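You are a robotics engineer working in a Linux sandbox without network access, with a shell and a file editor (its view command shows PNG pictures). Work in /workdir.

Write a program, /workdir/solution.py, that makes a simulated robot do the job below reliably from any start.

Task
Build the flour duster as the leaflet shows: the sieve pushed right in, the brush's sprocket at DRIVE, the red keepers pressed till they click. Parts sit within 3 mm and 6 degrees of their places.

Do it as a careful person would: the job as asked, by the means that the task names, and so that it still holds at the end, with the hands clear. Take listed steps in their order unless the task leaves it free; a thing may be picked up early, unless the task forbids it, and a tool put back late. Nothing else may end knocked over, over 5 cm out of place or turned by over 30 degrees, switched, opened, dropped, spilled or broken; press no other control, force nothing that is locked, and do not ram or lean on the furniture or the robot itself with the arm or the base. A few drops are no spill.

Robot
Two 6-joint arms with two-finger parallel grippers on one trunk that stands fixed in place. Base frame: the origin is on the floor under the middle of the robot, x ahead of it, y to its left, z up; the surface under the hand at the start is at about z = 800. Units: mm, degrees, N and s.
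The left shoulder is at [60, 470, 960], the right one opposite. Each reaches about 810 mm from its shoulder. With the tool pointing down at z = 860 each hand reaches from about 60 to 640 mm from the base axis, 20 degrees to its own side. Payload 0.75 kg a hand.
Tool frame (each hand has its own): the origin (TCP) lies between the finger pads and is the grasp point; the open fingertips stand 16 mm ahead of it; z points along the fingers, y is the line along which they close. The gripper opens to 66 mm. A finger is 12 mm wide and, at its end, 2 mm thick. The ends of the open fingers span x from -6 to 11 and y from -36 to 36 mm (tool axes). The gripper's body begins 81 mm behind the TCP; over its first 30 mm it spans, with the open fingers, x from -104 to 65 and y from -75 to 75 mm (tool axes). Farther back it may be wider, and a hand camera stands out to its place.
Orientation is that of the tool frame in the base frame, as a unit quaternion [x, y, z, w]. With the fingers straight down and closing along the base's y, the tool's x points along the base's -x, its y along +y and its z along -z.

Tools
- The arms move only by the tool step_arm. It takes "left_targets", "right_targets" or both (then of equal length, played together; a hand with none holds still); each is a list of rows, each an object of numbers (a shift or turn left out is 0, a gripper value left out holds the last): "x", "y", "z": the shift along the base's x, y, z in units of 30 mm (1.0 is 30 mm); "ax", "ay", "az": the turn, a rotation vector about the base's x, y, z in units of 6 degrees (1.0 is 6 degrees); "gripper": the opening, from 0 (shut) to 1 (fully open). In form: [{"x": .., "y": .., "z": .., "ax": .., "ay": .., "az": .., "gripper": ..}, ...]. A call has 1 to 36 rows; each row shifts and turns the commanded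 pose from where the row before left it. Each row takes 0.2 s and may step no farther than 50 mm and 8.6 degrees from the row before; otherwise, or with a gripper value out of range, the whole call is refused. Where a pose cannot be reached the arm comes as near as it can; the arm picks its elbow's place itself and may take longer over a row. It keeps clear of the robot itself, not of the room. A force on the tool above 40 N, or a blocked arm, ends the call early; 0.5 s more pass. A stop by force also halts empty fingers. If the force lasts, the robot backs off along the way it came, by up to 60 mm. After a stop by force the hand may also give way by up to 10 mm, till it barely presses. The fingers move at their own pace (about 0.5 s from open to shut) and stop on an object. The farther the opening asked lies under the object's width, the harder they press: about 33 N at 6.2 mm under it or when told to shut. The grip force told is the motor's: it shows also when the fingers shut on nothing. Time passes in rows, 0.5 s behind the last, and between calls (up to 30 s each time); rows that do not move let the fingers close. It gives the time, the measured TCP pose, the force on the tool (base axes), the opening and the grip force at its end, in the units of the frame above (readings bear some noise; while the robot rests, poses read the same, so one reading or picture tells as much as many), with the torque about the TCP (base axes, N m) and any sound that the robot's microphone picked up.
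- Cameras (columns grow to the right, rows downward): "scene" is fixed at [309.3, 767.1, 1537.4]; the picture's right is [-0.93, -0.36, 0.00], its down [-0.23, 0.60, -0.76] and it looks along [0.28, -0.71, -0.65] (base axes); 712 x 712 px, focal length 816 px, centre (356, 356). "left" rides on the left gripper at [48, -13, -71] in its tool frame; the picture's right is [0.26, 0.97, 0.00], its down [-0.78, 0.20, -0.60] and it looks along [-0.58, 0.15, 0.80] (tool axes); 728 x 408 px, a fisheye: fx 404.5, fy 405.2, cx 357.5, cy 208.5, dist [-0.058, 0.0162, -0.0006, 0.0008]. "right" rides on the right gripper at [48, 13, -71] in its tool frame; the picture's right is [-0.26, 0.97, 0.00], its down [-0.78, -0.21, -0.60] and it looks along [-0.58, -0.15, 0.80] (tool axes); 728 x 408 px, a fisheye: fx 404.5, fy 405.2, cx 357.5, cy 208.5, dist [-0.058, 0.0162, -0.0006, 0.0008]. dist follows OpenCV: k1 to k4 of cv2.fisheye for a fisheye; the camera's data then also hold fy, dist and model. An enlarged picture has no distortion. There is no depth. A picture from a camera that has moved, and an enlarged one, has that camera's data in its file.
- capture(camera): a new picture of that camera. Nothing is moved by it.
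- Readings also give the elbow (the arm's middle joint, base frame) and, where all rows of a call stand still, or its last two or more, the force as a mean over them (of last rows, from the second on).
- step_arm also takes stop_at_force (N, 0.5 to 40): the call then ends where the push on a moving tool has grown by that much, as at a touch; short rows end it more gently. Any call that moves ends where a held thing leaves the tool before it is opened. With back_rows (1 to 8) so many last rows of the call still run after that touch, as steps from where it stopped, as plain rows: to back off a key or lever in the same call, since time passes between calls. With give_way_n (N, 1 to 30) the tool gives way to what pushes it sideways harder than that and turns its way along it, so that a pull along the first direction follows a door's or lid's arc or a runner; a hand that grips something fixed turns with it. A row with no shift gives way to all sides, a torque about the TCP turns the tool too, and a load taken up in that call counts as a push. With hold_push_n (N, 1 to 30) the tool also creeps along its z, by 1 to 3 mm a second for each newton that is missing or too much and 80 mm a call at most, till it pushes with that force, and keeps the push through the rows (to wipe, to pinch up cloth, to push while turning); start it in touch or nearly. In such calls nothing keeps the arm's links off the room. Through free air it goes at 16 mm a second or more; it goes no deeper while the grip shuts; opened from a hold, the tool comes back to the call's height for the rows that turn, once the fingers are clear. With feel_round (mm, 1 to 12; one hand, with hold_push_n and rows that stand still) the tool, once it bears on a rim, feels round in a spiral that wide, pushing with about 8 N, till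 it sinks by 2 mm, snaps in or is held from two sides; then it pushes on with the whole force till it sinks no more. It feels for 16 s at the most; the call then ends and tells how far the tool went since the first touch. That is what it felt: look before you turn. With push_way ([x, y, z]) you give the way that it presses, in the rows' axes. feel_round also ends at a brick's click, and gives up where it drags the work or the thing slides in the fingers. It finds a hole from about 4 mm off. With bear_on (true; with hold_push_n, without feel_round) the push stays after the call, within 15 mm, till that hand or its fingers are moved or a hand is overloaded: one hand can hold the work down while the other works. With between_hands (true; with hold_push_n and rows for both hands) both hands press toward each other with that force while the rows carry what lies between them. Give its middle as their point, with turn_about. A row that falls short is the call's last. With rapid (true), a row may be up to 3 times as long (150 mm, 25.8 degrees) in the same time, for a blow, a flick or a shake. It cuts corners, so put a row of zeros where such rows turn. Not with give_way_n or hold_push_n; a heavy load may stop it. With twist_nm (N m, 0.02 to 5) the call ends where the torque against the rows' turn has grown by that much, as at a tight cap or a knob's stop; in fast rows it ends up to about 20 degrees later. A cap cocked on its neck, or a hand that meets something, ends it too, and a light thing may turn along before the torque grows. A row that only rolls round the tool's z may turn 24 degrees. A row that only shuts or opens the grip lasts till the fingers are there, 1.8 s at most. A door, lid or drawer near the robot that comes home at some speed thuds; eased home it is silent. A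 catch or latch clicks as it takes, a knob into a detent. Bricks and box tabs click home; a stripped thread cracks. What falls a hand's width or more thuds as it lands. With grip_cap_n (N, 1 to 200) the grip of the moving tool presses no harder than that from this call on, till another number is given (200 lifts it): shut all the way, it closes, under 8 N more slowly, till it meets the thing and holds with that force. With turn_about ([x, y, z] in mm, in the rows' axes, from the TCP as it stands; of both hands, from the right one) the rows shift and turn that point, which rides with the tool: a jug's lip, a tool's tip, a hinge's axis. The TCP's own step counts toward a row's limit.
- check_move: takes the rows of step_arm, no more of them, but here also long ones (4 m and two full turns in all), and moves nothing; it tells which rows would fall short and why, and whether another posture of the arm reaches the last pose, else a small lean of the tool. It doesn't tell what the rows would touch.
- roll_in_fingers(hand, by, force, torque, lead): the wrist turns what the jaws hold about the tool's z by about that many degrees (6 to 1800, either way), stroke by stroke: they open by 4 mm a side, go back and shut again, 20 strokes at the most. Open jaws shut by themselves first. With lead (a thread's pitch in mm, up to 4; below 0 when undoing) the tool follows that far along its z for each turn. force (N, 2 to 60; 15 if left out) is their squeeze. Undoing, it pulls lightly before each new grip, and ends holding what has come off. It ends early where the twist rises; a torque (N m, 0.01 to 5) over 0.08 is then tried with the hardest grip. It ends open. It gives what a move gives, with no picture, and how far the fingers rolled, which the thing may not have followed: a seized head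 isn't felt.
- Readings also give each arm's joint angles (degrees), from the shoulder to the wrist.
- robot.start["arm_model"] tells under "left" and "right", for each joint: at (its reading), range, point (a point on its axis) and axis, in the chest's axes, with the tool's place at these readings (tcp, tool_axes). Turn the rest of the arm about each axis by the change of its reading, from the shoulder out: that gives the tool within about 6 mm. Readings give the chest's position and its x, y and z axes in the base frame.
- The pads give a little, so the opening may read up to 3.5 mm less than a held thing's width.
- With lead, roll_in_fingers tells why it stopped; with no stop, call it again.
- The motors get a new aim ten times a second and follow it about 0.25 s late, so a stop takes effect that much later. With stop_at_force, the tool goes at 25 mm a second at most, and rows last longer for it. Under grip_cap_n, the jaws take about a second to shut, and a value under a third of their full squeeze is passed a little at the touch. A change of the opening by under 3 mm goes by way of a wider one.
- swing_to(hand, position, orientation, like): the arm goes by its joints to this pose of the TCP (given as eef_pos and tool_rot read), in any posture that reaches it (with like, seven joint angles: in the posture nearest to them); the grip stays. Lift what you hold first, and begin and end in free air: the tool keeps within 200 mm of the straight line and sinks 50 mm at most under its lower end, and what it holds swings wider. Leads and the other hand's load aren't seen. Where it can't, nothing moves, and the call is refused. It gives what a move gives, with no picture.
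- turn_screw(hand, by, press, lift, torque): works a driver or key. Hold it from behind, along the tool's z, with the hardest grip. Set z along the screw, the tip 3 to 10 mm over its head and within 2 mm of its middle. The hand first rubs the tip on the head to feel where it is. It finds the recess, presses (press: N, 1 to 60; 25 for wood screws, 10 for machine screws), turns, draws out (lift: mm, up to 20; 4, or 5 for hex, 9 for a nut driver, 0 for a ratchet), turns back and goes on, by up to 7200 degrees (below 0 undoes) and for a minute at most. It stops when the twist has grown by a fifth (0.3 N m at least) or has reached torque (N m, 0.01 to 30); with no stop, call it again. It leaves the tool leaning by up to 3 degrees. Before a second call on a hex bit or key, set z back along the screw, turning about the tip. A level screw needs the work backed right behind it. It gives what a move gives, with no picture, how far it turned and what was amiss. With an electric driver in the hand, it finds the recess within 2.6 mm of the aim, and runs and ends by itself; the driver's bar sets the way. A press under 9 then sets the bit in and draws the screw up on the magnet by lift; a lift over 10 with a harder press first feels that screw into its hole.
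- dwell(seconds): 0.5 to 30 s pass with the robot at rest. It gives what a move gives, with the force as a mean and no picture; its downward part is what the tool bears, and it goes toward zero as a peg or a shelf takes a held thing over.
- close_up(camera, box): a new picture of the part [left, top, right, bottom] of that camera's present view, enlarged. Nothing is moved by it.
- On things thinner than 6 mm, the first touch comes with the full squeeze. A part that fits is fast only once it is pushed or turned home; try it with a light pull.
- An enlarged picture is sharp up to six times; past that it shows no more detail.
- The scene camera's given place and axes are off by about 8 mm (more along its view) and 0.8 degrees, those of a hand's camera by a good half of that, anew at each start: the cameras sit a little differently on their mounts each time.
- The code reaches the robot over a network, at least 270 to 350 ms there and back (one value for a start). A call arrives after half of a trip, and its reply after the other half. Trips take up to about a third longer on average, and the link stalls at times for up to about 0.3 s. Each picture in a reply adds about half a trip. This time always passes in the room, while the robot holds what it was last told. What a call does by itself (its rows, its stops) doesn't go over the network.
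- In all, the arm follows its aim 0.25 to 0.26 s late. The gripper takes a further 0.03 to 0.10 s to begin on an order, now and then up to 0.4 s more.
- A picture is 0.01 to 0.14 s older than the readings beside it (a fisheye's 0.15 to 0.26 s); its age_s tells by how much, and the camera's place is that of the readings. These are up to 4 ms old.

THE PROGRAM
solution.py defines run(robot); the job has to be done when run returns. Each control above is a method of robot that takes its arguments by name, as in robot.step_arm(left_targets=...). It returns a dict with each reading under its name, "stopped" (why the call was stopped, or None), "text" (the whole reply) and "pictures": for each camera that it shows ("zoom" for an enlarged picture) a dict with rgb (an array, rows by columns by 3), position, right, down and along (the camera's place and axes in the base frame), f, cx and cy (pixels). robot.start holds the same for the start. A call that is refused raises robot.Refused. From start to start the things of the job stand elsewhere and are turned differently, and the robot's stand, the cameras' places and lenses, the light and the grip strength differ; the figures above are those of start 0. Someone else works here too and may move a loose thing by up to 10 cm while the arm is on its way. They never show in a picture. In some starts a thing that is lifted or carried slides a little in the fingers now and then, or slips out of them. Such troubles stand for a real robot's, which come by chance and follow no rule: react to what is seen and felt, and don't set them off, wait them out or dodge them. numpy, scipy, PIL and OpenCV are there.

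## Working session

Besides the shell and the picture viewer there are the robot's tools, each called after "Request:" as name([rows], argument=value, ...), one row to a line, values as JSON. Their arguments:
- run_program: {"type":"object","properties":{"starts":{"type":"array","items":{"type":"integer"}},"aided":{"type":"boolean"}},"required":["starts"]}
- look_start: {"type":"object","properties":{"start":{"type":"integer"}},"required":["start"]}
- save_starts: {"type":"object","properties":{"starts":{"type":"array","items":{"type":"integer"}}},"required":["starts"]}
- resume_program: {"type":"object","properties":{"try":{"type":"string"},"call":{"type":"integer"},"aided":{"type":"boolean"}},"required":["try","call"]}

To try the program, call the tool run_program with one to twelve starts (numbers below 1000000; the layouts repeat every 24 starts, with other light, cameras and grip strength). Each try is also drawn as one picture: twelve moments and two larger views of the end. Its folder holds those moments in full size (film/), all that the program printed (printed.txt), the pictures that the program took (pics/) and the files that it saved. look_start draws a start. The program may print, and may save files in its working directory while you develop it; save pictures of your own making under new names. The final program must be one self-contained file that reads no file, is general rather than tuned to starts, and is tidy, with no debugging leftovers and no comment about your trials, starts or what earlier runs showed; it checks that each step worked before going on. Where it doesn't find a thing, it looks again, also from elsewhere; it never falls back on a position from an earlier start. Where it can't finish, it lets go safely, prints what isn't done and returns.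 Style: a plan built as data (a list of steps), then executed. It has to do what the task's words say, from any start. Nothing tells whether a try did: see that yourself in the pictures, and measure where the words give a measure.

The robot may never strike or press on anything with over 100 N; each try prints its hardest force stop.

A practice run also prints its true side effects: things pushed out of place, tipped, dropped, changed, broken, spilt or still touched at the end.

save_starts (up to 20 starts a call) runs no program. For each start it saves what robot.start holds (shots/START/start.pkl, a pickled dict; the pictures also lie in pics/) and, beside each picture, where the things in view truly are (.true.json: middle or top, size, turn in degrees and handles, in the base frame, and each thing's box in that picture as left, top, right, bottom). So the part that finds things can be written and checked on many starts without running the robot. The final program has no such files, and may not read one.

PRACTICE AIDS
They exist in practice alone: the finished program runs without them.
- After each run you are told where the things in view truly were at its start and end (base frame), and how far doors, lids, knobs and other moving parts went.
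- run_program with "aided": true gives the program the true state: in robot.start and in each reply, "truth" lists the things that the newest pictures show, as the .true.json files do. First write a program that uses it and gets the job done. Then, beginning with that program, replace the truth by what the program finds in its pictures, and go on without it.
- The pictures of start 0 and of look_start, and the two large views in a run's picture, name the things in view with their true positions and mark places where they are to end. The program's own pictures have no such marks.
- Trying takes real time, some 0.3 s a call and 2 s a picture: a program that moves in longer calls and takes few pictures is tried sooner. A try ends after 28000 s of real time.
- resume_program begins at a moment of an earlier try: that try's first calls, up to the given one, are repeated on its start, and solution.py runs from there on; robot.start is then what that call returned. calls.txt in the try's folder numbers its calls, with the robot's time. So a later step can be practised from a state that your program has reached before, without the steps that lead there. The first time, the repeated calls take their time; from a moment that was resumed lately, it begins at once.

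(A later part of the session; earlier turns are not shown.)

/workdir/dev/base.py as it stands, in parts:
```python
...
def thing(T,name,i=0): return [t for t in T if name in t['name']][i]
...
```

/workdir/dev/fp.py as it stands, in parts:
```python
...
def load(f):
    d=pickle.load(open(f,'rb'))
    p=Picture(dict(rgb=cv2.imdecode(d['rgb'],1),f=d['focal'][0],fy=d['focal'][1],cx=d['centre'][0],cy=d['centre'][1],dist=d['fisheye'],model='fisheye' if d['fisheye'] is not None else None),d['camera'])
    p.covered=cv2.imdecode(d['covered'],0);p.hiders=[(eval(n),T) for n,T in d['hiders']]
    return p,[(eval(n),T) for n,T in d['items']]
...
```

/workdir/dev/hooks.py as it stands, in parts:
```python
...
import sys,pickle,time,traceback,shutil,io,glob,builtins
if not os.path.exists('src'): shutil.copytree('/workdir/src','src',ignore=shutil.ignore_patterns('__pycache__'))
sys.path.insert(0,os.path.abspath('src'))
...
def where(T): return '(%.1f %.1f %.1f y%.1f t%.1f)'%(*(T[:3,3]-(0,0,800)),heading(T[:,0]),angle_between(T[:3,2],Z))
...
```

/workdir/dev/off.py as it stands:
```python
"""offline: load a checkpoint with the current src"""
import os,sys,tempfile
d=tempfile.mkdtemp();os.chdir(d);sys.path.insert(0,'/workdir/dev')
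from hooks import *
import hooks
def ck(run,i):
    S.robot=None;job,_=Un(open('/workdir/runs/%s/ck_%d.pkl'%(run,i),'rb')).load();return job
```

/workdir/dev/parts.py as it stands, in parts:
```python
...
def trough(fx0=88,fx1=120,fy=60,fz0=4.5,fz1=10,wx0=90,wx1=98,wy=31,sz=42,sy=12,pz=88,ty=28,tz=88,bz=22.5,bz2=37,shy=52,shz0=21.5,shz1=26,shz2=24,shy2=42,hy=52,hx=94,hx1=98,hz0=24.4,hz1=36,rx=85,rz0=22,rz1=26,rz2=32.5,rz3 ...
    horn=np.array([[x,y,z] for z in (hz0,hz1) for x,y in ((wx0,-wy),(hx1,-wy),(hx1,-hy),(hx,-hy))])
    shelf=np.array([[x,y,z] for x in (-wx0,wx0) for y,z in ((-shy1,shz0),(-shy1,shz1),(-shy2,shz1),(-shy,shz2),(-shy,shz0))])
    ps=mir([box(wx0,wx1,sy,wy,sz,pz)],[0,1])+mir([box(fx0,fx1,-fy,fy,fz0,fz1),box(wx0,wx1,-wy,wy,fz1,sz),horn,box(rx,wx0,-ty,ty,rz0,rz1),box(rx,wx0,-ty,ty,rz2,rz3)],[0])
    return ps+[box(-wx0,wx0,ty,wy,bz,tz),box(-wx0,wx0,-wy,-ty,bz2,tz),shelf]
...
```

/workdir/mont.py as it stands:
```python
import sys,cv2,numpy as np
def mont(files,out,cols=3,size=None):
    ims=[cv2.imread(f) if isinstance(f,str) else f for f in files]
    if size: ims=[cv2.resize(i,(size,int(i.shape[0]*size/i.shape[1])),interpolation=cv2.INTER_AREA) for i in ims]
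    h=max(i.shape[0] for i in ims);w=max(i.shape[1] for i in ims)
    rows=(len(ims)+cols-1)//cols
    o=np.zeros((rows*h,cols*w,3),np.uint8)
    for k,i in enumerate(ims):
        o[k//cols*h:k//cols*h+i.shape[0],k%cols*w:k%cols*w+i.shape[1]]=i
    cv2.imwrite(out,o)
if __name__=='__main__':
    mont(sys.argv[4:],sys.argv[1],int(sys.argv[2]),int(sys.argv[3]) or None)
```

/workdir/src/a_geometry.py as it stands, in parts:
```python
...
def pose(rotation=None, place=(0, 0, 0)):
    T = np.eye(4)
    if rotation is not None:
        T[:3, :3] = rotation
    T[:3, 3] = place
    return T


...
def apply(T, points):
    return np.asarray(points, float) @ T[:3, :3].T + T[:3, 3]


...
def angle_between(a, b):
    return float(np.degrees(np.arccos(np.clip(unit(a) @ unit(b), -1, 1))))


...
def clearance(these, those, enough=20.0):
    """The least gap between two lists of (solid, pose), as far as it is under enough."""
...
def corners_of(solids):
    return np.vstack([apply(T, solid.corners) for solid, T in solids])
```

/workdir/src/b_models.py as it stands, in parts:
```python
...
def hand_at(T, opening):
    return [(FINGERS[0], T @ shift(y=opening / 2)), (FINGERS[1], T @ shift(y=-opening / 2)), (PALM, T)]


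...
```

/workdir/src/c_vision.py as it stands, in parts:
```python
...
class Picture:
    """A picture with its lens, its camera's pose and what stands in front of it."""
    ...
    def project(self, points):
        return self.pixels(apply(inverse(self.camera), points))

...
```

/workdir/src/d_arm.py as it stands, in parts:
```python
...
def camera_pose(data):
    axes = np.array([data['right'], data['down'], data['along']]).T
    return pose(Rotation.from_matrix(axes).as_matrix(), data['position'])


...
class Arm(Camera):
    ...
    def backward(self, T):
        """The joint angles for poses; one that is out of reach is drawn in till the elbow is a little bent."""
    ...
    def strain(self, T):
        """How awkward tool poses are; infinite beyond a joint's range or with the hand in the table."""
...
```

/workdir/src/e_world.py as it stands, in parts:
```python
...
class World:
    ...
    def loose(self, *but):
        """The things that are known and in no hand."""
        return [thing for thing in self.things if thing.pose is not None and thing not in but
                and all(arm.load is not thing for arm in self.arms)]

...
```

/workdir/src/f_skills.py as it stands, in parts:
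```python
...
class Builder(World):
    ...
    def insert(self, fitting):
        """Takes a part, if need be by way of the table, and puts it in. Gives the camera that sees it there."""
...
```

```bash
cd /workdir; cat > dev/why.py <<'E'
from off import *
def why(job,thing,top=14):
    print(thing.name,where(thing.pose),'up',thing.pose[2,:3].round(2).tolist())
    out=[]
    for arm in job.arms:
        for g in thing.part.grips:
            T=thing.pose@g.pose;s=arm.strain(T)
            if s<np.inf:
                hand=hand_at(T,g.opening)
                out.append((float(s)+g.cost,arm.name,g.width,apply(g.pose,PAD).round(),round(angle_between(T[:3,2],-Z)),'low %.1f self %.1f board %.1f fence %.1f'%(corners_of(hand)[:,2].min()-800,clearance(hand,[thing.solid],5),clearance(hand,[(BOARD,S) for S in job.boards],5),clearance(hand,job.fence,5)),[(o.name,round(c,1)) for o in job.loose(thing) for c in [clearance(hand,[o.solid],6)] if c<6],arm.backward(T).round()))
    print(len(out),'reachable')
    for o in sorted(out,key=first)[:top]: print('%.1f'%o[0],*o[1:])
if __name__=='__main__':
    job=ck(sys.argv[1],int(sys.argv[2]))
    print([where(b) for b in job.boards],job.fence[0][1][:3,3],where(job.trough.pose))
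    for t in job.things: print(t.name,where(t.pose),t.seat is not None)
    for t in job.things:
        if t.name==sys.argv[3] and t.seat is None: why(job,t)
E
python dev/why.py 025_start0 5 sieve; ls runs/025_start0 runs/025_start0/film
```

```text
['(639.9 278.1 0.0 y1.5 t0.0)', '(601.6 -326.6 0.0 y4.5 t0.0)'] [  0.  481.6 800. ] (392.1 38.3 0.0 y-146.9 t0.0)
trough (392.1 38.3 0.0 y-146.9 t0.0) False
lid (642.8 -296.5 8.8 y70.1 t0.6) False
sieve (742.9 361.3 17.7 y-127.9 t8.2) False
brush (529.6 -340.8 33.3 y-84.0 t3.9) False
keeper (512.8 387.6 8.0 y141.7 t0.2) False
keeper (431.0 256.9 0.0 y144.0 t0.0) False
bearing (369.9 280.3 0.4 y59.4 t0.2) False
bearing (498.7 168.9 4.6 y103.4 t15.4) False
sieve (742.9 361.3 17.7 y-127.9 t8.2) up [0.11, 0.1, 0.99]
16 reachable
2.2 left 32 [  0. -38.   9.] 43 low 13.2 self 5.0 board 5.0 fence -40.6 [] [  2.  53.  60. -46.  44.  65.]
2.3 left 32 [  0. -38.   9.] 36 low 13.3 self 5.0 board 5.0 fence -19.0 [] [  0.  56.  51. -33.  52.  52.]
2.4 left 32 [  0. -28.   9.] 43 low 14.1 self 5.0 board 5.0 fence -33.2 [] [  1.  54.  57. -44.  45.  62.]
2.7 left 32 [  0. -38.   9.] 43 low 9.7 self 5.0 board 5.0 fence -51.2 [] [   2.   52.   62.  -46.   43. -114.]
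2.8 left 32 [  0. -28.   9.] 36 low 14.2 self 5.0 board 5.0 fence -10.4 [] [ -0.  58.  46. -32.  54.  50.]
2.8 left 32 [  0. -38.   9.] 51 low 13.2 self 5.0 board 5.0 fence -39.2 [] [  3.  51.  67. -62.  39.  81.]
2.9 left 32 [  0. -28.   9.] 51 low 14.2 self 5.0 board 5.0 fence -32.1 [] [  2.  53.  64. -60.  39.  78.]
2.9 left 32 [  0. -28.   9.] 43 low 10.7 self 5.0 board 5.0 fence -51.1 [] [   1.   54.   58.  -45.   44. -117.]
2.9 left 32 [  0. -38.   9.] 36 low 13.3 self 5.0 board 5.0 fence -44.9 [] [   1.   55.   53.  -34.   51. -127.]
3.4 left 32 [  0. -28.   9.] 36 low 14.2 self 5.0 board 5.0 fence -39.9 [] [   0.   57.   48.  -32.   53. -129.]
3.6 left 32 [  0. -38.   9.] 29 low 13.5 self 5.0 board 5.0 fence -15.3 [] [ -1.  61.  37. -24.  64.  43.]
3.9 left 32 [  0. -28.   9.] 58 low 11.3 self 5.0 board 5.0 fence -48.2 [] [  3.  52.  70. -78.  38.  95.]
4.0 left 32 [  0. -38.   9.] 58 low 10.4 self 5.0 board 5.0 fence -54.3 [] [  4.  51.  72. -80.  38.  98.]
4.2 left 32 [  0. -38.   9.] 29 low 13.5 self 5.0 board 5.0 fence -41.1 [] [  -1.   60.   40.  -24.   62. -136.]
runs/025_start0:
calls.txt
ck_0.pkl
ck_1.pkl
ck_2.pkl
ck_3.pkl
ck_4.pkl
ck_5.pkl
film
film.png
fits
moves.pkl
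pics
printed.txt
solution.py
src
trace.txt

runs/025_start0/film:
00_0s.png
01_23s.png
02_40s.png
03_75s.png
04_99s.png
05_132s.png
06_161s.png
07_208s.png
08_254s.png
09_312s.png
10_350s.png
11_429s.png
```

```bash
cd /workdir; ls shots | head -30; python - <<'E'
import json
d=json.load(open('/workdir/shots/0/pics/000_scene.true.json')) if __import__('os').path.exists('/workdir/shots/0/pics/000_scene.true.json') else None
print(json.dumps(d)[:2500])
E
```

```text
0
1
10
11
12
13
14
15
16
17
18
19
2
20
21
22
23
3
4
5
6
7
8
9
{"time_s": 0.0, "things": [{"name": "flour duster trough", "centre": [600.0, -22.0, 844.0], "size": [240.0, 120.0, 88.0], "yaw": 129.0, "tilt": 0, "foot_top_z": [800.0, 888.0], "box": [305, 282, 444, 444]}, {"name": "sieve drawer", "centre": [743.0, 353.0, 821.0], "size": [178.0, 104.0, 14.0], "yaw": -129.0, "tilt": 8, "foot_top_z": [800.0, 843.0], "box": [33, 478, 203, 593]}, {"name": "shaft bearing", "centre": [356.0, 220.0, 809.0], "size": [15.0, 32.0, 18.0], "yaw": -60.0, "tilt": 0, "foot_top_z": [800.0, 818.0], "box": [487, 550, 521, 575]}, {"name": "shaft bearing", "centre": [493.0, 164.0, 813.0], "size": [15.0, 32.0, 18.0], "yaw": 103.0, "tilt": 16, "foot_top_z": [800.0, 827.0], "box": [384, 475, 416, 501]}, {"name": "brush roller", "centre": [521.0, -344.0, 833.0], "size": [224.0, 41.0, 41.0], "yaw": -85.0, "tilt": 11, "foot_top_z": [809.0, 857.0], "box": [466, 207, 504, 289]}, {"name": "duster lid", "centre": [636.0, -304.0, 824.0], "size": [198.0, 64.0, 32.0], "yaw": -110.0, "tilt": 0, "foot_top_z": [808.0, 840.0], "box": [355, 225, 462, 290]}, {"name": "bearing keeper", "centre": [511.0, 382.0, 821.0], "size": [15.0, 32.0, 27.0], "yaw": 141.0, "tilt": 0, "foot_top_z": [808.0, 835.0], "box": [291, 617, 329, 659]}, {"name": "bearing keeper",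 "centre": [428.0, 252.0, 813.0], "size": [15.0, 32.0, 27.0], "yaw": -37.0, "tilt": 0, "foot_top_z": [800.0, 827.0], "box": [414, 545, 448, 583]}, {"name": "green parts board", "centre": [640.0, 270.0, 808.0], "size": [256.0, 266.0, 17.0], "yaw": -90.0, "tilt": 0, "foot_top_z": [800.0, 817.0], "box": [81, 421, 393, 664]}]}
```

View /workdir/runs/025_start0/film/11_429s.png

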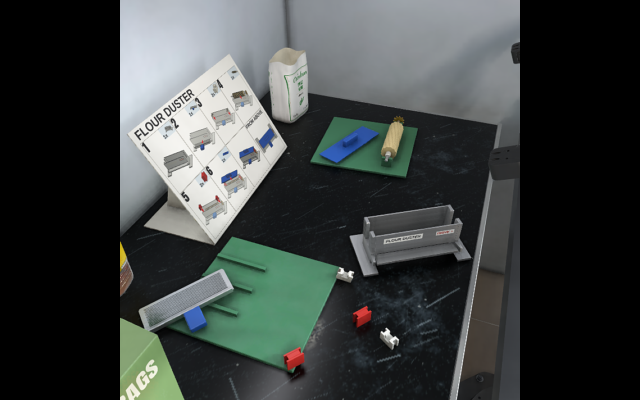

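```bash
cd /workdir; ls runs/025_start0/pics | tail -12; python mont.py v/a.png 6 330 $(for i in $(seq 0 23); do echo shots/$i/pics/000_scene.png; done)
```

```text
155_left.json
155_left.png
171_zoom.json
171_zoom.png
173_zoom.json
173_zoom.png
177_zoom.json
177_zoom.png
182_zoom.json
182_zoom.png
186_zoom.json
186_zoom.png
```

View /workdir/v/a.png

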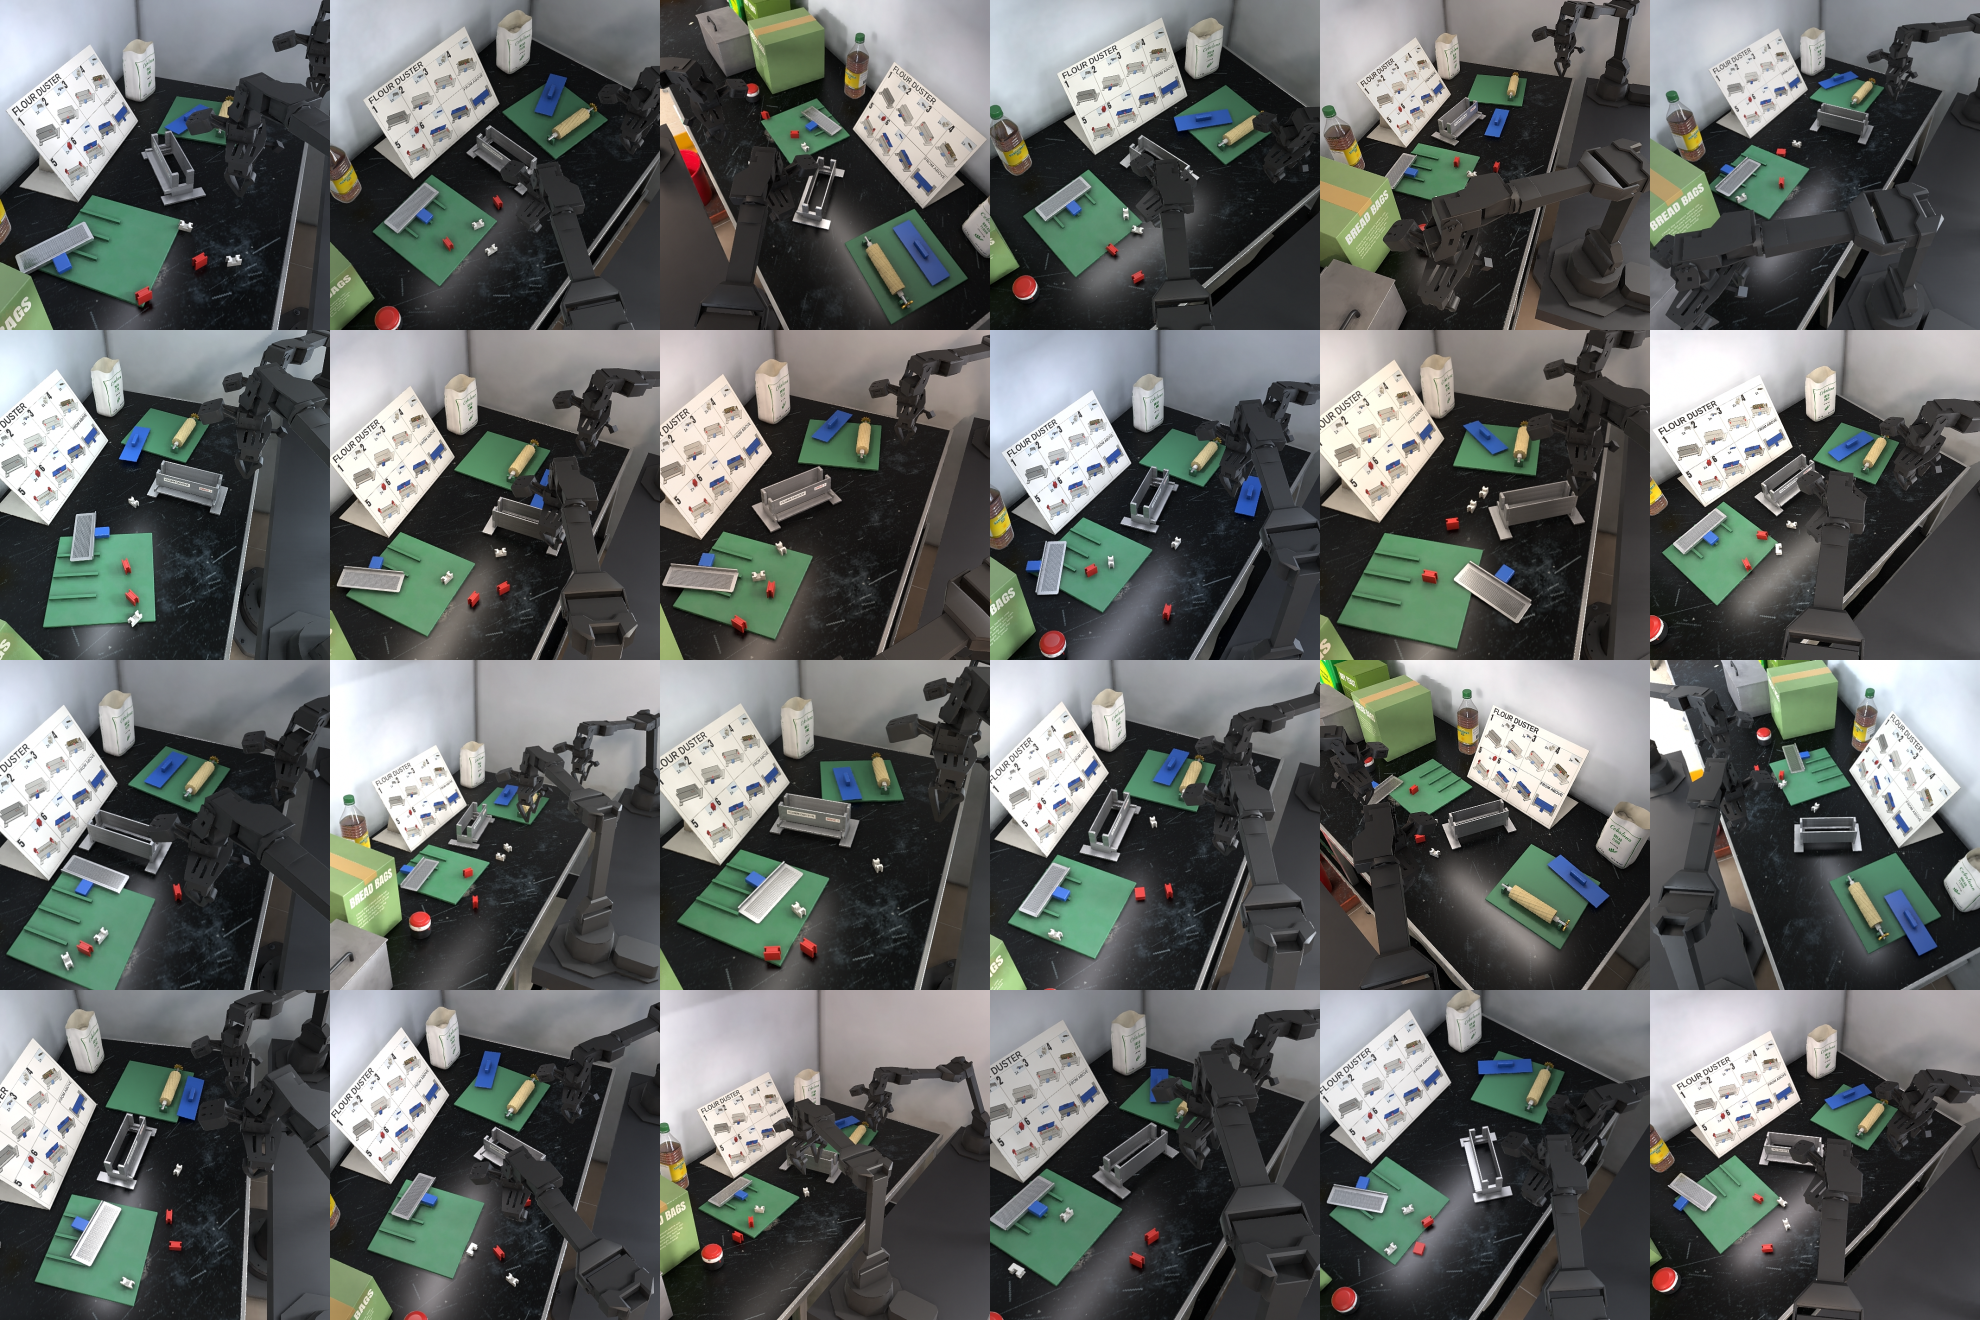

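```bash
cd /workdir; cat > /tmp/b.py <<'E'
import sys,pickle;sys.path.insert(0,'/workdir/src')
from d_arm import *
ims=[]
for s in (0,2,9,13,16,17,20,22):
    st=pickle.load(open('/workdir/shots/%d/start.pkl'%s,'rb'));d=st['pictures']['scene'];p=Picture(d,camera_pose(d))
    xs,ys=np.meshgrid(np.arange(1050,200,-2.),np.arange(850,-100,-2.),indexing='ij')
    px=p.project(np.stack([xs,ys,0*xs+800],-1).reshape(-1,3)).reshape(*xs.shape,2)
    im=cv2.remap(p.rgb[:,:,::-1],px[...,0].astype('f'),px[...,1].astype('f'),1).copy()
    im=(255*(im/255.)**.7).astype(np.uint8)
    for x in range(300,1050,100): cv2.line(im,(0,(1050-x)//2),(999,(1050-x)//2),(0,255,255),1);cv2.putText(im,str(x),(440,(1050-x)//2),0,.4,(0,0,255))
    for y in range(0,850,100): cv2.line(im,((850-y)//2,0),((850-y)//2,999),(0,255,255),1);cv2.putText(im,str(y),((850-y)//2,420),0,.4,(0,0,255))
    cv2.putText(im,str(s),(5,20),0,.7,(0,0,255),2);ims.append(im)
cv2.imwrite('/workdir/v/a.png',np.vstack([np.hstack(ims[:4]),np.hstack(ims[4:])]))
E
python /tmp/b.py
```

```text
(no output)
```

View /workdir/v/a.png

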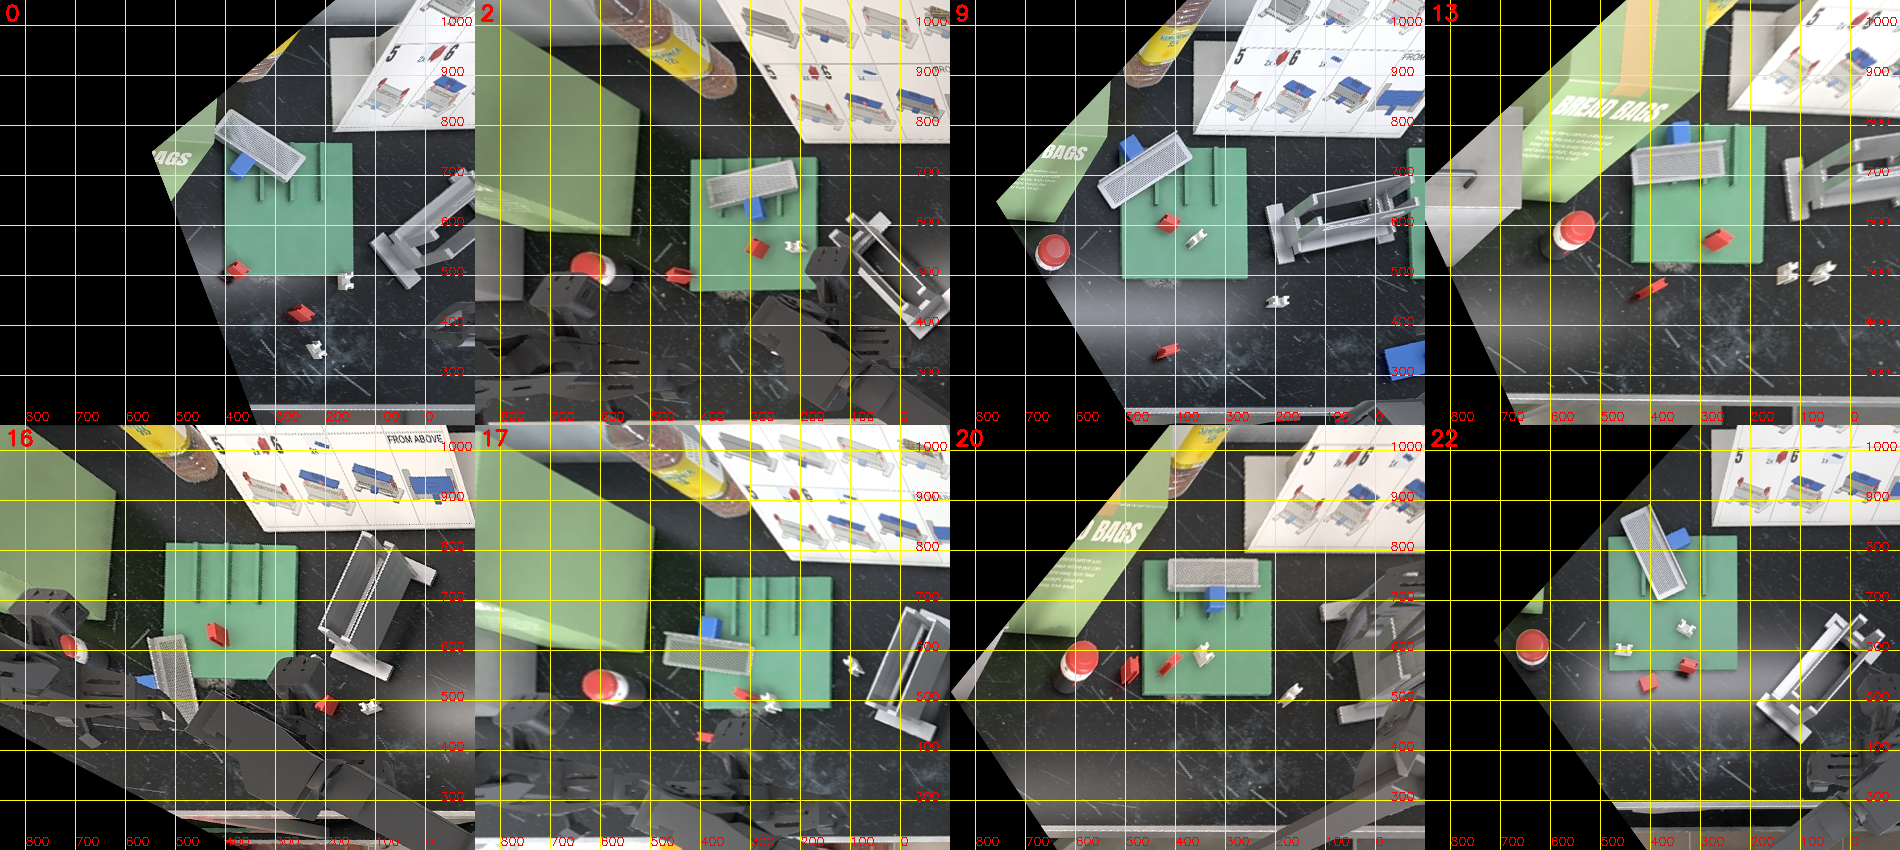

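```bash
cd /workdir; awk '/== step 5/,0' runs/025_start22/trace.txt | cut -c1-170 | head -24; python dev/why.py 025_start22 5 sieve; ls runs/025_start22/fits | tail -8
```

```text
[70 162s] == step 5 push the sieve in
[73 172s] spot sieve left 1.90 (794.4 389.8 17.0 y24.5 t0.7) err [ 3.4 -2.1  0. ] y-1 tilt 0 1.0s
[73 172s] move_aside 0.6s
[73 172s] take sieve left w3 pad [-72.   -8.8  12. ] tilt 44 q [-18.  57.  52.  42.  44. -67.]
[75 176s] refine sieve left 1.02 (795.5 388.5 16.0 y24.4 t0.4) err [ 4.5 -3.4 -1. ] y-1 tilt 0 0.3s
[75 176s] PRINT push the sieve in: the sieve is not where it was
[79 181s] spot sieve left 1.93 (794.1 389.8 16.6 y24.4 t0.7) err [ 3.2 -2.2 -0.4] y-1 tilt 0 0.9s
[79 181s] move_aside 0.5s
[79 181s] take sieve left w3 pad [-72.   -8.8  12. ] tilt 44 q [-18.  56.  52.  42.  44. -67.]
[81 185s] refine sieve left 1.02 (795.4 388.6 16.0 y24.4 t0.4) err [ 4.4 -3.4 -1. ] y-1 tilt 0 0.2s
[81 185s] PRINT push the sieve in: the sieve is not where it was
[85 190s] spot sieve left 1.93 (794.3 389.8 16.9 y24.4 t0.7) err [ 3.4 -2.1 -0.1] y-1 tilt 0 0.9s
[85 190s] move_aside 0.5s
[85 190s] take sieve left w3 pad [-72.   -8.8  12. ] tilt 44 q [-18.  56.  52.  42.  44. -67.]
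[87 194s] refine sieve left 0.98 (795.5 388.6 16.0 y24.4 t0.4) err [ 4.5 -3.4 -1. ] y-1 tilt 0 0.3s
[87 194s] PRINT push the sieve in: the sieve is not where it was
[91 199s] spot sieve left 1.93 (794.3 390.0 16.8 y24.4 t0.7) err [ 3.4 -2.  -0.2] y-1 tilt 0 0.8s
[91 199s] move_aside 0.5s
[91 199s] take sieve left w3 pad [-72.   -8.8  12. ] tilt 44 q [-18.  56.  52.  42.  44. -67.]
[93 203s] refine sieve left 1.05 (795.3 388.5 16.0 y24.4 t0.4) err [ 4.4 -3.5 -1. ] y-1 tilt 0 0.2s
[93 203s] PRINT push the sieve in: the sieve is not where it was
[95 206s] PRINT Not done: push the sieve in
[96 210s] cpu 63
['(690.1 368.2 0.0 y0.0 t0.0)', '(634.2 -263.1 0.0 y12.0 t0.0)'] [  0.  544.2 800. ] (387.7 45.6 0.0 y-146.2 t0.0)
trough (387.7 45.6 0.0 y-146.2 t0.0) False
lid (722.5 -300.4 9.0 y38.4 t1.5) False
sieve (799.5 388.9 8.8 y24.4 t0.7) False
brush (565.5 -281.4 29.5 y-78.0 t0.8) False
keeper (547.3 423.7 7.7 y151.4 t89.6) False
keeper (563.1 343.2 8.2 y161.1 t0.6) False
bearing (597.8 469.3 8.0 y-6.1 t0.2) False
bearing (638.3 345.9 8.1 y148.9 t0.5) False
sieve (799.5 388.9 8.8 y24.4 t0.7) up [-0.01, -0.01, 1.0]
8 reachable
11.1 left 3 [-72.  -9.  12.] 44 low 14.4 self 1.7 board 5.0 fence 5.0 [] [-18.  59.  49.  42.  45. -66.]
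11.3 left 3 [-72.  -9.  12.] 52 low 14.5 self 1.8 board 5.0 fence 5.0 [('bearing', np.float64(-1.3))] [-19.  57.  56.  58.  40. -82.]
11.4 left 3 [-72.  -9.  12.] 44 low 12.4 self 1.7 board 4.4 fence 5.0 [('keeper', np.float64(-8.3))] [-18.  58.  51.  43.  44. 113.]
11.9 left 3 [-72.  -9.  12.] 37 low 14.5 self 1.8 board 5.0 fence 5.0 [] [-17.  62.  38.  29.  53. -53.]
12.2 left 3 [-45.  -9.  12.] 52 low 14.2 self 1.8 board 5.0 fence 5.0 [('bearing', np.float64(1.4))] [-18.  63.  45.  52.  41. -73.]
12.3 left 3 [-72.  -9.  12.] 37 low 14.5 self 1.8 board 5.0 fence 5.0 [('keeper', np.float64(1.9))] [-17.  62.  40.  30.  52. 126.]
12.9 left 3 [-45.  -9.  12.] 44 low 14.2 self 1.7 board 5.0 fence 5.0 [] [-16.  66.  35.  37.  49. -58.]
13.2 left 3 [-45.  -9.  12.] 44 low 12.2 self 1.7 board 4.2 fence 5.0 [('bearing', np.float64(-7.8))] [-17.  65.  37.  38.  48. 121.]
085_spot_sieve.jpg
085_spot_sieve.pkl
087_refine_sieve.jpg
087_refine_sieve.pkl
091_spot_sieve.jpg
091_spot_sieve.pkl
093_refine_sieve.jpg
093_refine_sieve.pkl
```

```bash
cd /workdir; awk '/== step 4/,0' runs/025_start15/trace.txt | cut -c1-170 | head -20; python dev/why.py 025_start15 4 keeper;  python dev/why.py 025_start10 7 bearing | tail -16; python dev/why.py 025_start11 7 bearing | tail -16;python dev/why.py 025_start5 7 bearing | tail -16
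```

```text
[36 81s] == step 4 bring the trough within reach
[38 107s] spot keeper left 2.18 (415.8 79.8 0.5 y33.0 t0.3) err [ 5.9 -7.2  1. ] y-1 tilt 0 2.5s
[38 107s] move_aside 0.3s
[38 107s] take keeper left w15 pad [ 0.   0.  22.5] tilt 7 q [-47.  38.  77.  -2.  58.  11.]
[40 112s] refine keeper left 2.19 (416.0 79.1 0.3 y33.2 t0.5) err [ 6.  -8.   0.8] y-1 tilt 0 0.4s
[43 117s]   took w 13.7
[44 119s] set_down keeper (440.0 210.0 0.0 y60.0 t0.0) q [-35.  27.  98.   1.  48.  -5.]
[46 122s] hold keeper True 0.66 w13.7 moved [-0.4  0.4 -0.1  0.2 -0.1  0.1] err [ 8.7 -7.6  0.1] y-1 tilt 1
[47 125s]   reach 1 [ 1.1  1.6 -1.3] (3,)
[48 126s]   push lag [ 2.4  1.6 -0.7] F [2.6, -2.9, 5.8] w 13.7
[53 133s] spot keeper left 2.15 (501.3 122.2 7.8 y-152.0 t89.8) err [ 7.5 -7.3 -0.2] y-37 tilt 90 2.4s
[53 133s] PRINT bring the trough within reach: no hand can take the keeper
[57 141s] spot keeper left 2.15 (500.9 122.3 7.8 y-153.6 t89.8) err [ 7.1 -7.2 -0.2] y-39 tilt 90 2.7s
[57 141s] PRINT bring the trough within reach: no hand can take the keeper
[61 148s] spot keeper left 2.14 (501.2 122.3 7.9 y-147.6 t89.8) err [ 7.4 -7.3 -0.1] y-33 tilt 90 2.3s
[61 148s] PRINT bring the trough within reach: no hand can take the keeper
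[65 156s] spot keeper left 2.14 (501.1 122.2 7.9 y-148.9 t89.8) err [ 7.4 -7.4 -0. ] y-34 tilt 90 2.9s
[65 156s] PRINT bring the trough within reach: no hand can take the keeper
[67 162s] PRINT Not done: bring the trough within reach
[68 165s] cpu 70
['(638.6 208.5 0.0 y88.5 t0.0)', '(586.0 -373.1 0.0 y3.0 t0.0)'] [  0.  387.9 800. ] (672.4 -77.6 0.0 y-84.3 t0.0)
trough (672.4 -77.6 0.0 y-84.3 t0.0) False
lid (602.5 -429.2 8.1 y89.1 t0.1) False
sieve (722.7 203.9 8.5 y-90.3 t0.8) False
brush (513.4 -384.1 29.9 y-86.8 t1.1) False
keeper (476.5 107.3 8.1 y-153.1 t91.0) False
keeper (415.2 77.8 0.1 y33.4 t0.3) False
bearing (559.9 -154.9 0.1 y37.4 t0.2) False
bearing (638.6 322.2 8.1 y92.2 t0.2) False
keeper (476.5 107.3 8.1 y-153.1 t91.0) up [-1.0, 0.0, -0.02]
20 reachable
2.8 left 32 [ 0.  0. 14.] 14 low 1.8 self 5.0 board -1.9 fence 5.0 [] [-45.  47.  63.  15.  66. -79.]
2.8 left 32 [ 0.  0. 14.] 6 low 2.3 self 5.0 board -1.6 fence 5.0 [] [-42.  49.  60.   7.  70. -73.]
2.9 left 32 [ 0.  0. 14.] 21 low 1.4 self 5.0 board -1.8 fence 5.0 [] [-47.  47.  67.  23.  63. -86.]
3.0 left 32 [ 0.  0. 14.] 14 low 1.8 self 5.0 board -1.7 fence 5.0 [] [-45.  47.  64.  15.  66. 100.]
3.0 left 32 [ 0.  0. 14.] 21 low 1.3 self 5.0 board -1.8 fence 5.0 [] [-48.  47.  67.  23.  63.  93.]
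3.1 left 32 [ 0.  0. 14.] 1 low 2.7 self 5.0 board -1.2 fence 5.0 [] [-39.  51.  55.  -1.  74. -68.]
3.1 left 32 [ 0.  0. 14.] 6 low 2.3 self 5.0 board -1.4 fence 5.0 [] [-42.  49.  60.   7.  69. 107.]
3.2 left 32 [ 0.  0. 14.] 29 low 1.0 self 5.0 board -2.0 fence 5.0 [] [-50.  47.  69.  33.  62.  86.]
3.3 left 32 [ 0.  0. 14.] 29 low 1.0 self 5.0 board -2.0 fence 5.0 [] [-50.  47.  69.  32.  62. -94.]
3.5 left 32 [ 0.  0. 14.] 1 low 2.7 self 5.0 board -1.0 fence 5.0 [] [-40.  51.  56.  -1.  74. 112.]
3.5 left 32 [ 0.  0. 14.] 36 low 0.8 self 5.0 board -1.2 fence 5.0 [] [-53.  47.  71.  41.  63.  78.]
3.6 left 32 [ 0.  0. 13.] 9 low 2.1 self 5.0 board -2.1 fence 5.0 [] [-37.  54.  49.  -8.  80. -64.]
3.8 left 32 [ 0.  0. 14.] 36 low 0.8 self 5.0 board -1.2 fence 5.0 [] [ -52.   47.   71.   41.   63. -101.]
4.1 left 32 [ 0.  0. 14.] 9 low 2.2 self 5.0 board -1.7 fence 5.0 [] [-37.  54.  50.  -8.  80. 116.]
keeper (415.2 77.8 0.1 y33.4 t0.3) up [0.0, 0.0, 1.0]
43 reachable
0.0 left 15.2 [ 0.  0. 22.] 7 low 16.9 self 5.0 board 5.0 fence 5.0 [] [-48.  38.  77.  -1.  58.  10.]
0.1 left 15.2 [ 0.  0. 22.] 15 low 16.4 self 5.0 board 5.0 fence 5.0 [] [-47.  34.  86.  -3.  46.  12.]
0.1 left 15.2 [ 0.  0. 22.] 0 low 17.5 self 5.0 board 5.0 fence 5.0 [] [-48.  44.  67.   0.  70.   9.]
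0.3 left 15.2 [ 0.  0. 22.] 22 low 16.0 self 5.0 board 5.0 fence 5.0 [] [-46.  31.  94.  -7.  34.  15.]
0.8 left 15.2 [ 0.  0. 22.] 30 low 15.7 self 5.0 board 5.0 fence 5.0 [] [-46.  28. 101. -14.  22.  22.]
0.9 left 15.2 [ 0.  0. 22.] 8 low 16.9 self 5.0 board 5.0 fence 5.0 [] [-48.  50.  54.   1.  83.   8.]
1.0 left 15.2 [ 0.  0. 13.] 7 low 7.9 self 5.0 board 5.0 fence 5.0 [] [-47.  39.  77.  -1.  56.  10.]
1.1 left 15.2 [ 0.  0. 14.] 15 low 7.4 self 5.0 board 5.0 fence 5.0 [] [-47.  35.  86.  -3.  44.  12.]
1.1 left 15.2 [ 0.  0. 14.] 0 low 8.5 self 5.0 board 5.0 fence 5.0 [] [-48.  44.  67.   0.  69.   9.]
1.3 left 15.2 [ 0.  0. 13.] 22 low 7.0 self 5.0 board 5.0 fence 5.0 [] [-46.  32.  94.  -7.  32.  15.]
1.8 left 15.2 [ 0.  0. 22.] 15 low 16.4 self 5.0 board 5.0 fence 5.0 [] [ -47.   33.   87.   -3.   45. -168.]
1.8 left 15.2 [ 0.  0. 14.] 8 low 7.9 self 5.0 board 5.0 fence 5.0 [] [-48.  51.  55.   1.  82.   8.]
1.8 left 15.2 [ 0.  0. 22.] 22 low 16.0 self 5.0 board 5.0 fence 5.0 [] [ -46.   30.   95.   -7.   33. -165.]
2.0 left 15.2 [ 0.  0. 13.] 30 low 6.7 self 5.0 board 5.0 fence 5.0 [] [-46.  29. 101. -15.  21.  23.]
['(631.9 365.6 0.0 y7.5 t0.0)', '(595.9 -211.0 0.0 y7.5 t0.0)'] [  0.  557.6 800. ] (385.8 51.4 -0.5 y-146.2 t0.3)
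trough (385.8 51.4 -0.5 y-146.2 t0.3) False
lid (659.0 -237.5 9.5 y140.9 t1.0) False
sieve (372.5 71.0 28.9 y-146.2 t0.3) True
brush (524.5 -228.7 29.6 y-81.6 t0.8) False
keeper (614.1 170.9 0.2 y118.5 t0.6) False
keeper (598.5 346.1 8.1 y96.1 t0.3) False
bearing (575.0 23.4 0.2 y-4.6 t0.6) False
bearing (463.7 103.6 42.2 y33.8 t0.3) True
bearing (575.0 23.4 0.2 y-4.6 t0.6) up [0.0, -0.01, 1.0]
4 reachable
5.0 left 32 [0. 0. 9.] 45 low 2.2 self 5.0 board 5.0 fence 5.0 [('trough', np.float64(-39.1)), ('sieve', np.float64(-1.8)), ('bearing', np.float64(-20.1))] [-50.  59.  52.  46.  44. -72.]
5.4 left 32 [0. 0. 9.] 38 low 2.2 self 5.0 board 5.0 fence 5.0 [('trough', np.float64(-31.1)), ('bearing', np.float64(-12.1))] [-48.  62.  43.  32.  51. -59.]
5.5 left 32 [0. 0. 9.] 53 low 2.2 self 5.0 board 5.0 fence 5.0 [('trough', np.float64(-49.7)), ('sieve', np.float64(-12.5)), ('bearing', np.float64(-21.9))] [-51.  58.  58.  62.  40. -88.]
5.9 left 32 [0. 0. 9.] 38 low 2.2 self 5.0 board 5.0 fence 5.0 [('trough', np.float64(-50.2)), ('sieve', np.float64(-9.9)), ('bearing', np.float64(-19.0))] [-48.  61.  44.  33.  50. 120.]
bearing (509.1 201.9 7.7 y119.7 t90.1) up [-1.0, -0.0, -0.0]
26 reachable
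2.4 left 32 [0. 0. 9.] 0 low 2.6 self 5.0 board -3.3 fence 5.0 [] [-32.  43.  71.   0.  67. -82.]
2.5 left 32 [0. 0. 9.] 7 low 2.0 self 5.0 board -2.9 fence 5.0 [] [-29.  44.  69.  -8.  69. -76.]
2.5 left 32 [0. 0. 9.] 8 low 2.0 self 5.0 board -3.3 fence 5.0 [('trough', np.float64(-2.7))] [-35.  42.  72.   8.  65.  91.]
2.5 left 32 [0. 0. 9.] 8 low 2.0 self 5.0 board -3.3 fence 5.0 [] [-35.  42.  72.   8.  65. -89.]
2.6 left 32 [0. 0. 9.] 0 low 2.6 self 5.0 board -3.1 fence 5.0 [] [-32.  43.  71.   0.  66.  97.]
2.6 left 32 [0. 0. 9.] 15 low 1.4 self 5.0 board -3.8 fence 5.0 [('trough', np.float64(-15.6))] [-38.  43.  73.  17.  65.  84.]
2.6 left 32 [0. 0. 9.] 15 low 1.4 self 5.0 board -2.8 fence 5.0 [('keeper', np.float64(3.4))] [-26.  46.  67. -15.  72. -71.]
2.7 left 32 [0. 0. 9.] 7 low 2.0 self 5.0 board -2.7 fence 5.0 [] [-29.  44.  69.  -8.  69. 103.]
2.8 left 32 [0. 0. 9.] 15 low 1.4 self 5.0 board -3.8 fence 5.0 [('trough', np.float64(-0.0))] [-38.  43.  73.  17.  65. -95.]
2.8 left 32 [0. 0. 9.] 23 low 1.0 self 5.0 board -3.1 fence 5.0 [('trough', np.float64(-27.5)), ('bearing', np.float64(0.6))] [-41.  44.  73.  25.  66.  78.]
2.8 left 32 [0. 0. 9.] 22 low 1.0 self 5.0 board -3.3 fence 5.0 [('keeper', np.float64(0.0))] [-23.  48.  65. -22.  75. -67.]
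2.9 left 32 [0. 0. 9.] 15 low 1.5 self 5.0 board -2.6 fence 5.0 [] [-26.  45.  68. -15.  71. 109.]
3.0 left 32 [0. 0. 9.] 30 low 0.7 self 5.0 board -3.1 fence 5.0 [('trough', np.float64(-39.0)), ('sieve', np.float64(-4.9)), ('bearing', np.float64(-9.3))] [-44.  45.  73.  33.  68.  72.]
3.1 left 32 [0. 0. 9.] 23 low 1.0 self 5.0 board -3.1 fence 5.0 [('trough', np.float64(-13.6)), ('bearing', np.float64(2.5))] [ -41.   43.   73.   25.   66. -102.]
['(636.5 267.7 0.0 y1.5 t0.0)', '(617.5 -381.0 0.0 y1.5 t0.0)'] [  0.  447.1 800. ] (378.5 47.7 -0.5 y-144.2 t0.2)
trough (378.5 47.7 -0.5 y-144.2 t0.2) False
lid (702.1 -439.2 8.3 y64.1 t0.5) False
sieve (364.5 66.9 28.9 y-144.2 t0.2) True
brush (547.5 -380.2 28.6 y-89.4 t0.0) False
keeper (653.4 109.9 7.7 y-34.0 t90.1) False
keeper (547.7 256.8 8.1 y31.5 t0.4) False
bearing (622.7 51.1 0.2 y100.6 t0.8) False
bearing (454.6 102.8 41.9 y35.8 t0.2) True
bearing (622.7 51.1 0.2 y100.6 t0.8) up [-0.01, 0.01, 1.0]
0 reachable
```

```bash
cd /workdir; awk '/== step 6/,0' runs/025_start4/trace.txt | cut -c1-190 | head -30; ls runs/025_start4/fits | tail -7;  awk '/== step 6/,/== step 7/' runs/025_start5/trace.txt | cut -c1-190 | head -40
```

```text
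[124 284s] == step 6 seat the bearing opposite DRIVE
[126 292s] spot bearing left 1.87 (573.4 345.2 6.1 y8.1 t25.9) err [ 6.6 -3.8 -1.7] y-1 tilt 26 2.6s
[126 292s] move_aside 0.3s
[126 292s] take bearing left w15 pad [0.  0.  7.5] tilt 7 q [-14.  49.  58.   2.  79.  67.]
[128 300s] refine bearing left 2.02 (572.9 344.0 5.3 y7.6 t25.4) err [ 6.1 -5.1 -2.5] y-1 tilt 26 0.4s
[130 304s]   reach 1 [-0.1 -0.4  0.2] (2,)
[132 307s]   reach 1 [ 0.3  0.7 -1.4] (1.3, 2)
[133 308s]   took w 14.3
[134 310s] set_down bearing (370.0 315.0 0.0 y60.0 t0.0) q [-27.  34.  94.   1.  82.   2.]
[136 314s] hold bearing True 0.66 w14.3 moved [0.4 0.8 0.2 1.9 0.4 2.1] err [ 6.9 -2.4 -1.2] y-1 tilt 2
[136 314s] PRINT seat the bearing opposite DRIVE: the bearing has shifted in the fingers
[138 318s] PRINT seat the bearing opposite DRIVE: no hand can take the bearing
[140 320s] PRINT seat the bearing opposite DRIVE: no hand can take the bearing
[142 323s] PRINT seat the bearing opposite DRIVE: no hand can take the bearing
[144 325s] PRINT Not done: seat the bearing opposite DRIVE
[150 332s] cpu 85
124_lineup.pkl
126_spot_bearing.jpg
126_spot_bearing.pkl
128_refine_bearing.jpg
128_refine_bearing.pkl
136_hold_bearing.jpg
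136_hold_bearing.pkl
[147 318s] == step 6 seat the bearing opposite DRIVE
[150 329s] spot bearing left 1.57 (624.1 379.5 9.9 y157.0 t0.3) err [-5.9 -0.5  2. ] y0 tilt 0 2.5s
[150 329s] take bearing left w15 pad [0.  0.  9.3] tilt 7 q [-12.  52.  51.   8.  76.  99.]
[152 337s] refine bearing left 1.64 (624.4 378.2 10.0 y157.3 t0.4) err [-5.7 -1.8  2.1] y0 tilt 0 0.4s
[154 340s]   reach 1 [-1.2 -0.4  0.3] (2,)
[157 344s]   reach 2 [-1.7  0.2 -0.7] (1.3, 2)
[160 348s] PRINT seat the bearing opposite DRIVE: the fingers missed the bearing
[164 355s] spot bearing left 0.49 (597.1 348.2 6.6 y77.8 t17.7) err [ 4.2 11.4 -1.7] y-75 tilt 0 2.5s
[167 362s] spot bearing scene 1.63 (587.8 335.7 12.4 y152.9 t0.4) err [-5.2  1.8  4.5] y-0 tilt 0 2.3s
[169 372s] spot bearing left 1.93 (587.8 334.3 9.2 y153.0 t0.2) err [-5.3  0.3  1.3] y-0 tilt 0 2.4s
[169 372s] take bearing left w15 pad [0.  0.  7.5] tilt 8 q [-17.  46.  64.   8.  69. -83.]
[171 377s] refine bearing left 2.06 (587.5 334.4 9.5 y153.2 t0.3) err [-5.5  0.4  1.6] y0 tilt 0 0.4s
[175 383s]   reach 3 [-0.3  1.2  1.3] (2,)
[178 387s]   reach 2 [ 0.3 -0.4 -1.7] (1.3, 2)
[179 388s]   took w 14.1
[180 390s] insert bearing q [-42.  38.  71.  -2.  64.  14.]
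[182 395s] trough by left 0.47 moved [ 4.3  1.6 -2.5  0.4 -0.2  0.7] (378.4 47.3 -0.7 y-143.9 t0.2) err [-3.5 -1.6 -0.7] y0 tilt 0
[182 395s] hold bearing True 0.52 w14.1 moved [-0.5  1.  -0.5  1.4  0.1  0.1] err [-4.4 -1.2  1.1] y0 tilt 5
[182 395s]   ray [-0.15, 0.54, -0.83]
[182 395s]   fused err [-4.4 -1.2  1.1] y0 tilt 5 trough err [-3.5 -1.6 -0.7] y0 tilt 0
[188 409s]   home_in 6 [-0.5 -0.   0. ] [-0.1 -0.1  0.1]
[189 410s]   push lag [ 0.3  0.  -1.4] F [1.5, -0.4, 3.9] w 14.0
[190 413s]   push lag [-0.2  0.3 -5.4] F [1.2, -0.6, 13.6] w 14.0
[194 418s] trough by left 0.48 moved [-0.   0.1  0.6  0.1  0.3 -0.3] (378.5 47.7 -0.5 y-144.2 t0.2) err [-3.6 -1.2 -0.5] y-0 tilt 0
[194 418s]   ray [-0.14, 0.43, -0.89]
[194 418s] INSPECT bearing left 0.48 [ 0.1 -0.8  0.3 -0.3 -0.  -0. ] err [-4.  -1.8  0.3] y-0 tilt 0
[194 418s]   ray [-0.14, 0.43, -0.89]
[194 418s]   MISFIT [0.3 0.8] [ 0.1 -0.8  0.3 -0.3 -0.  -0. ]
[194 418s] == step 7 seat the bearing at DRIVE
```

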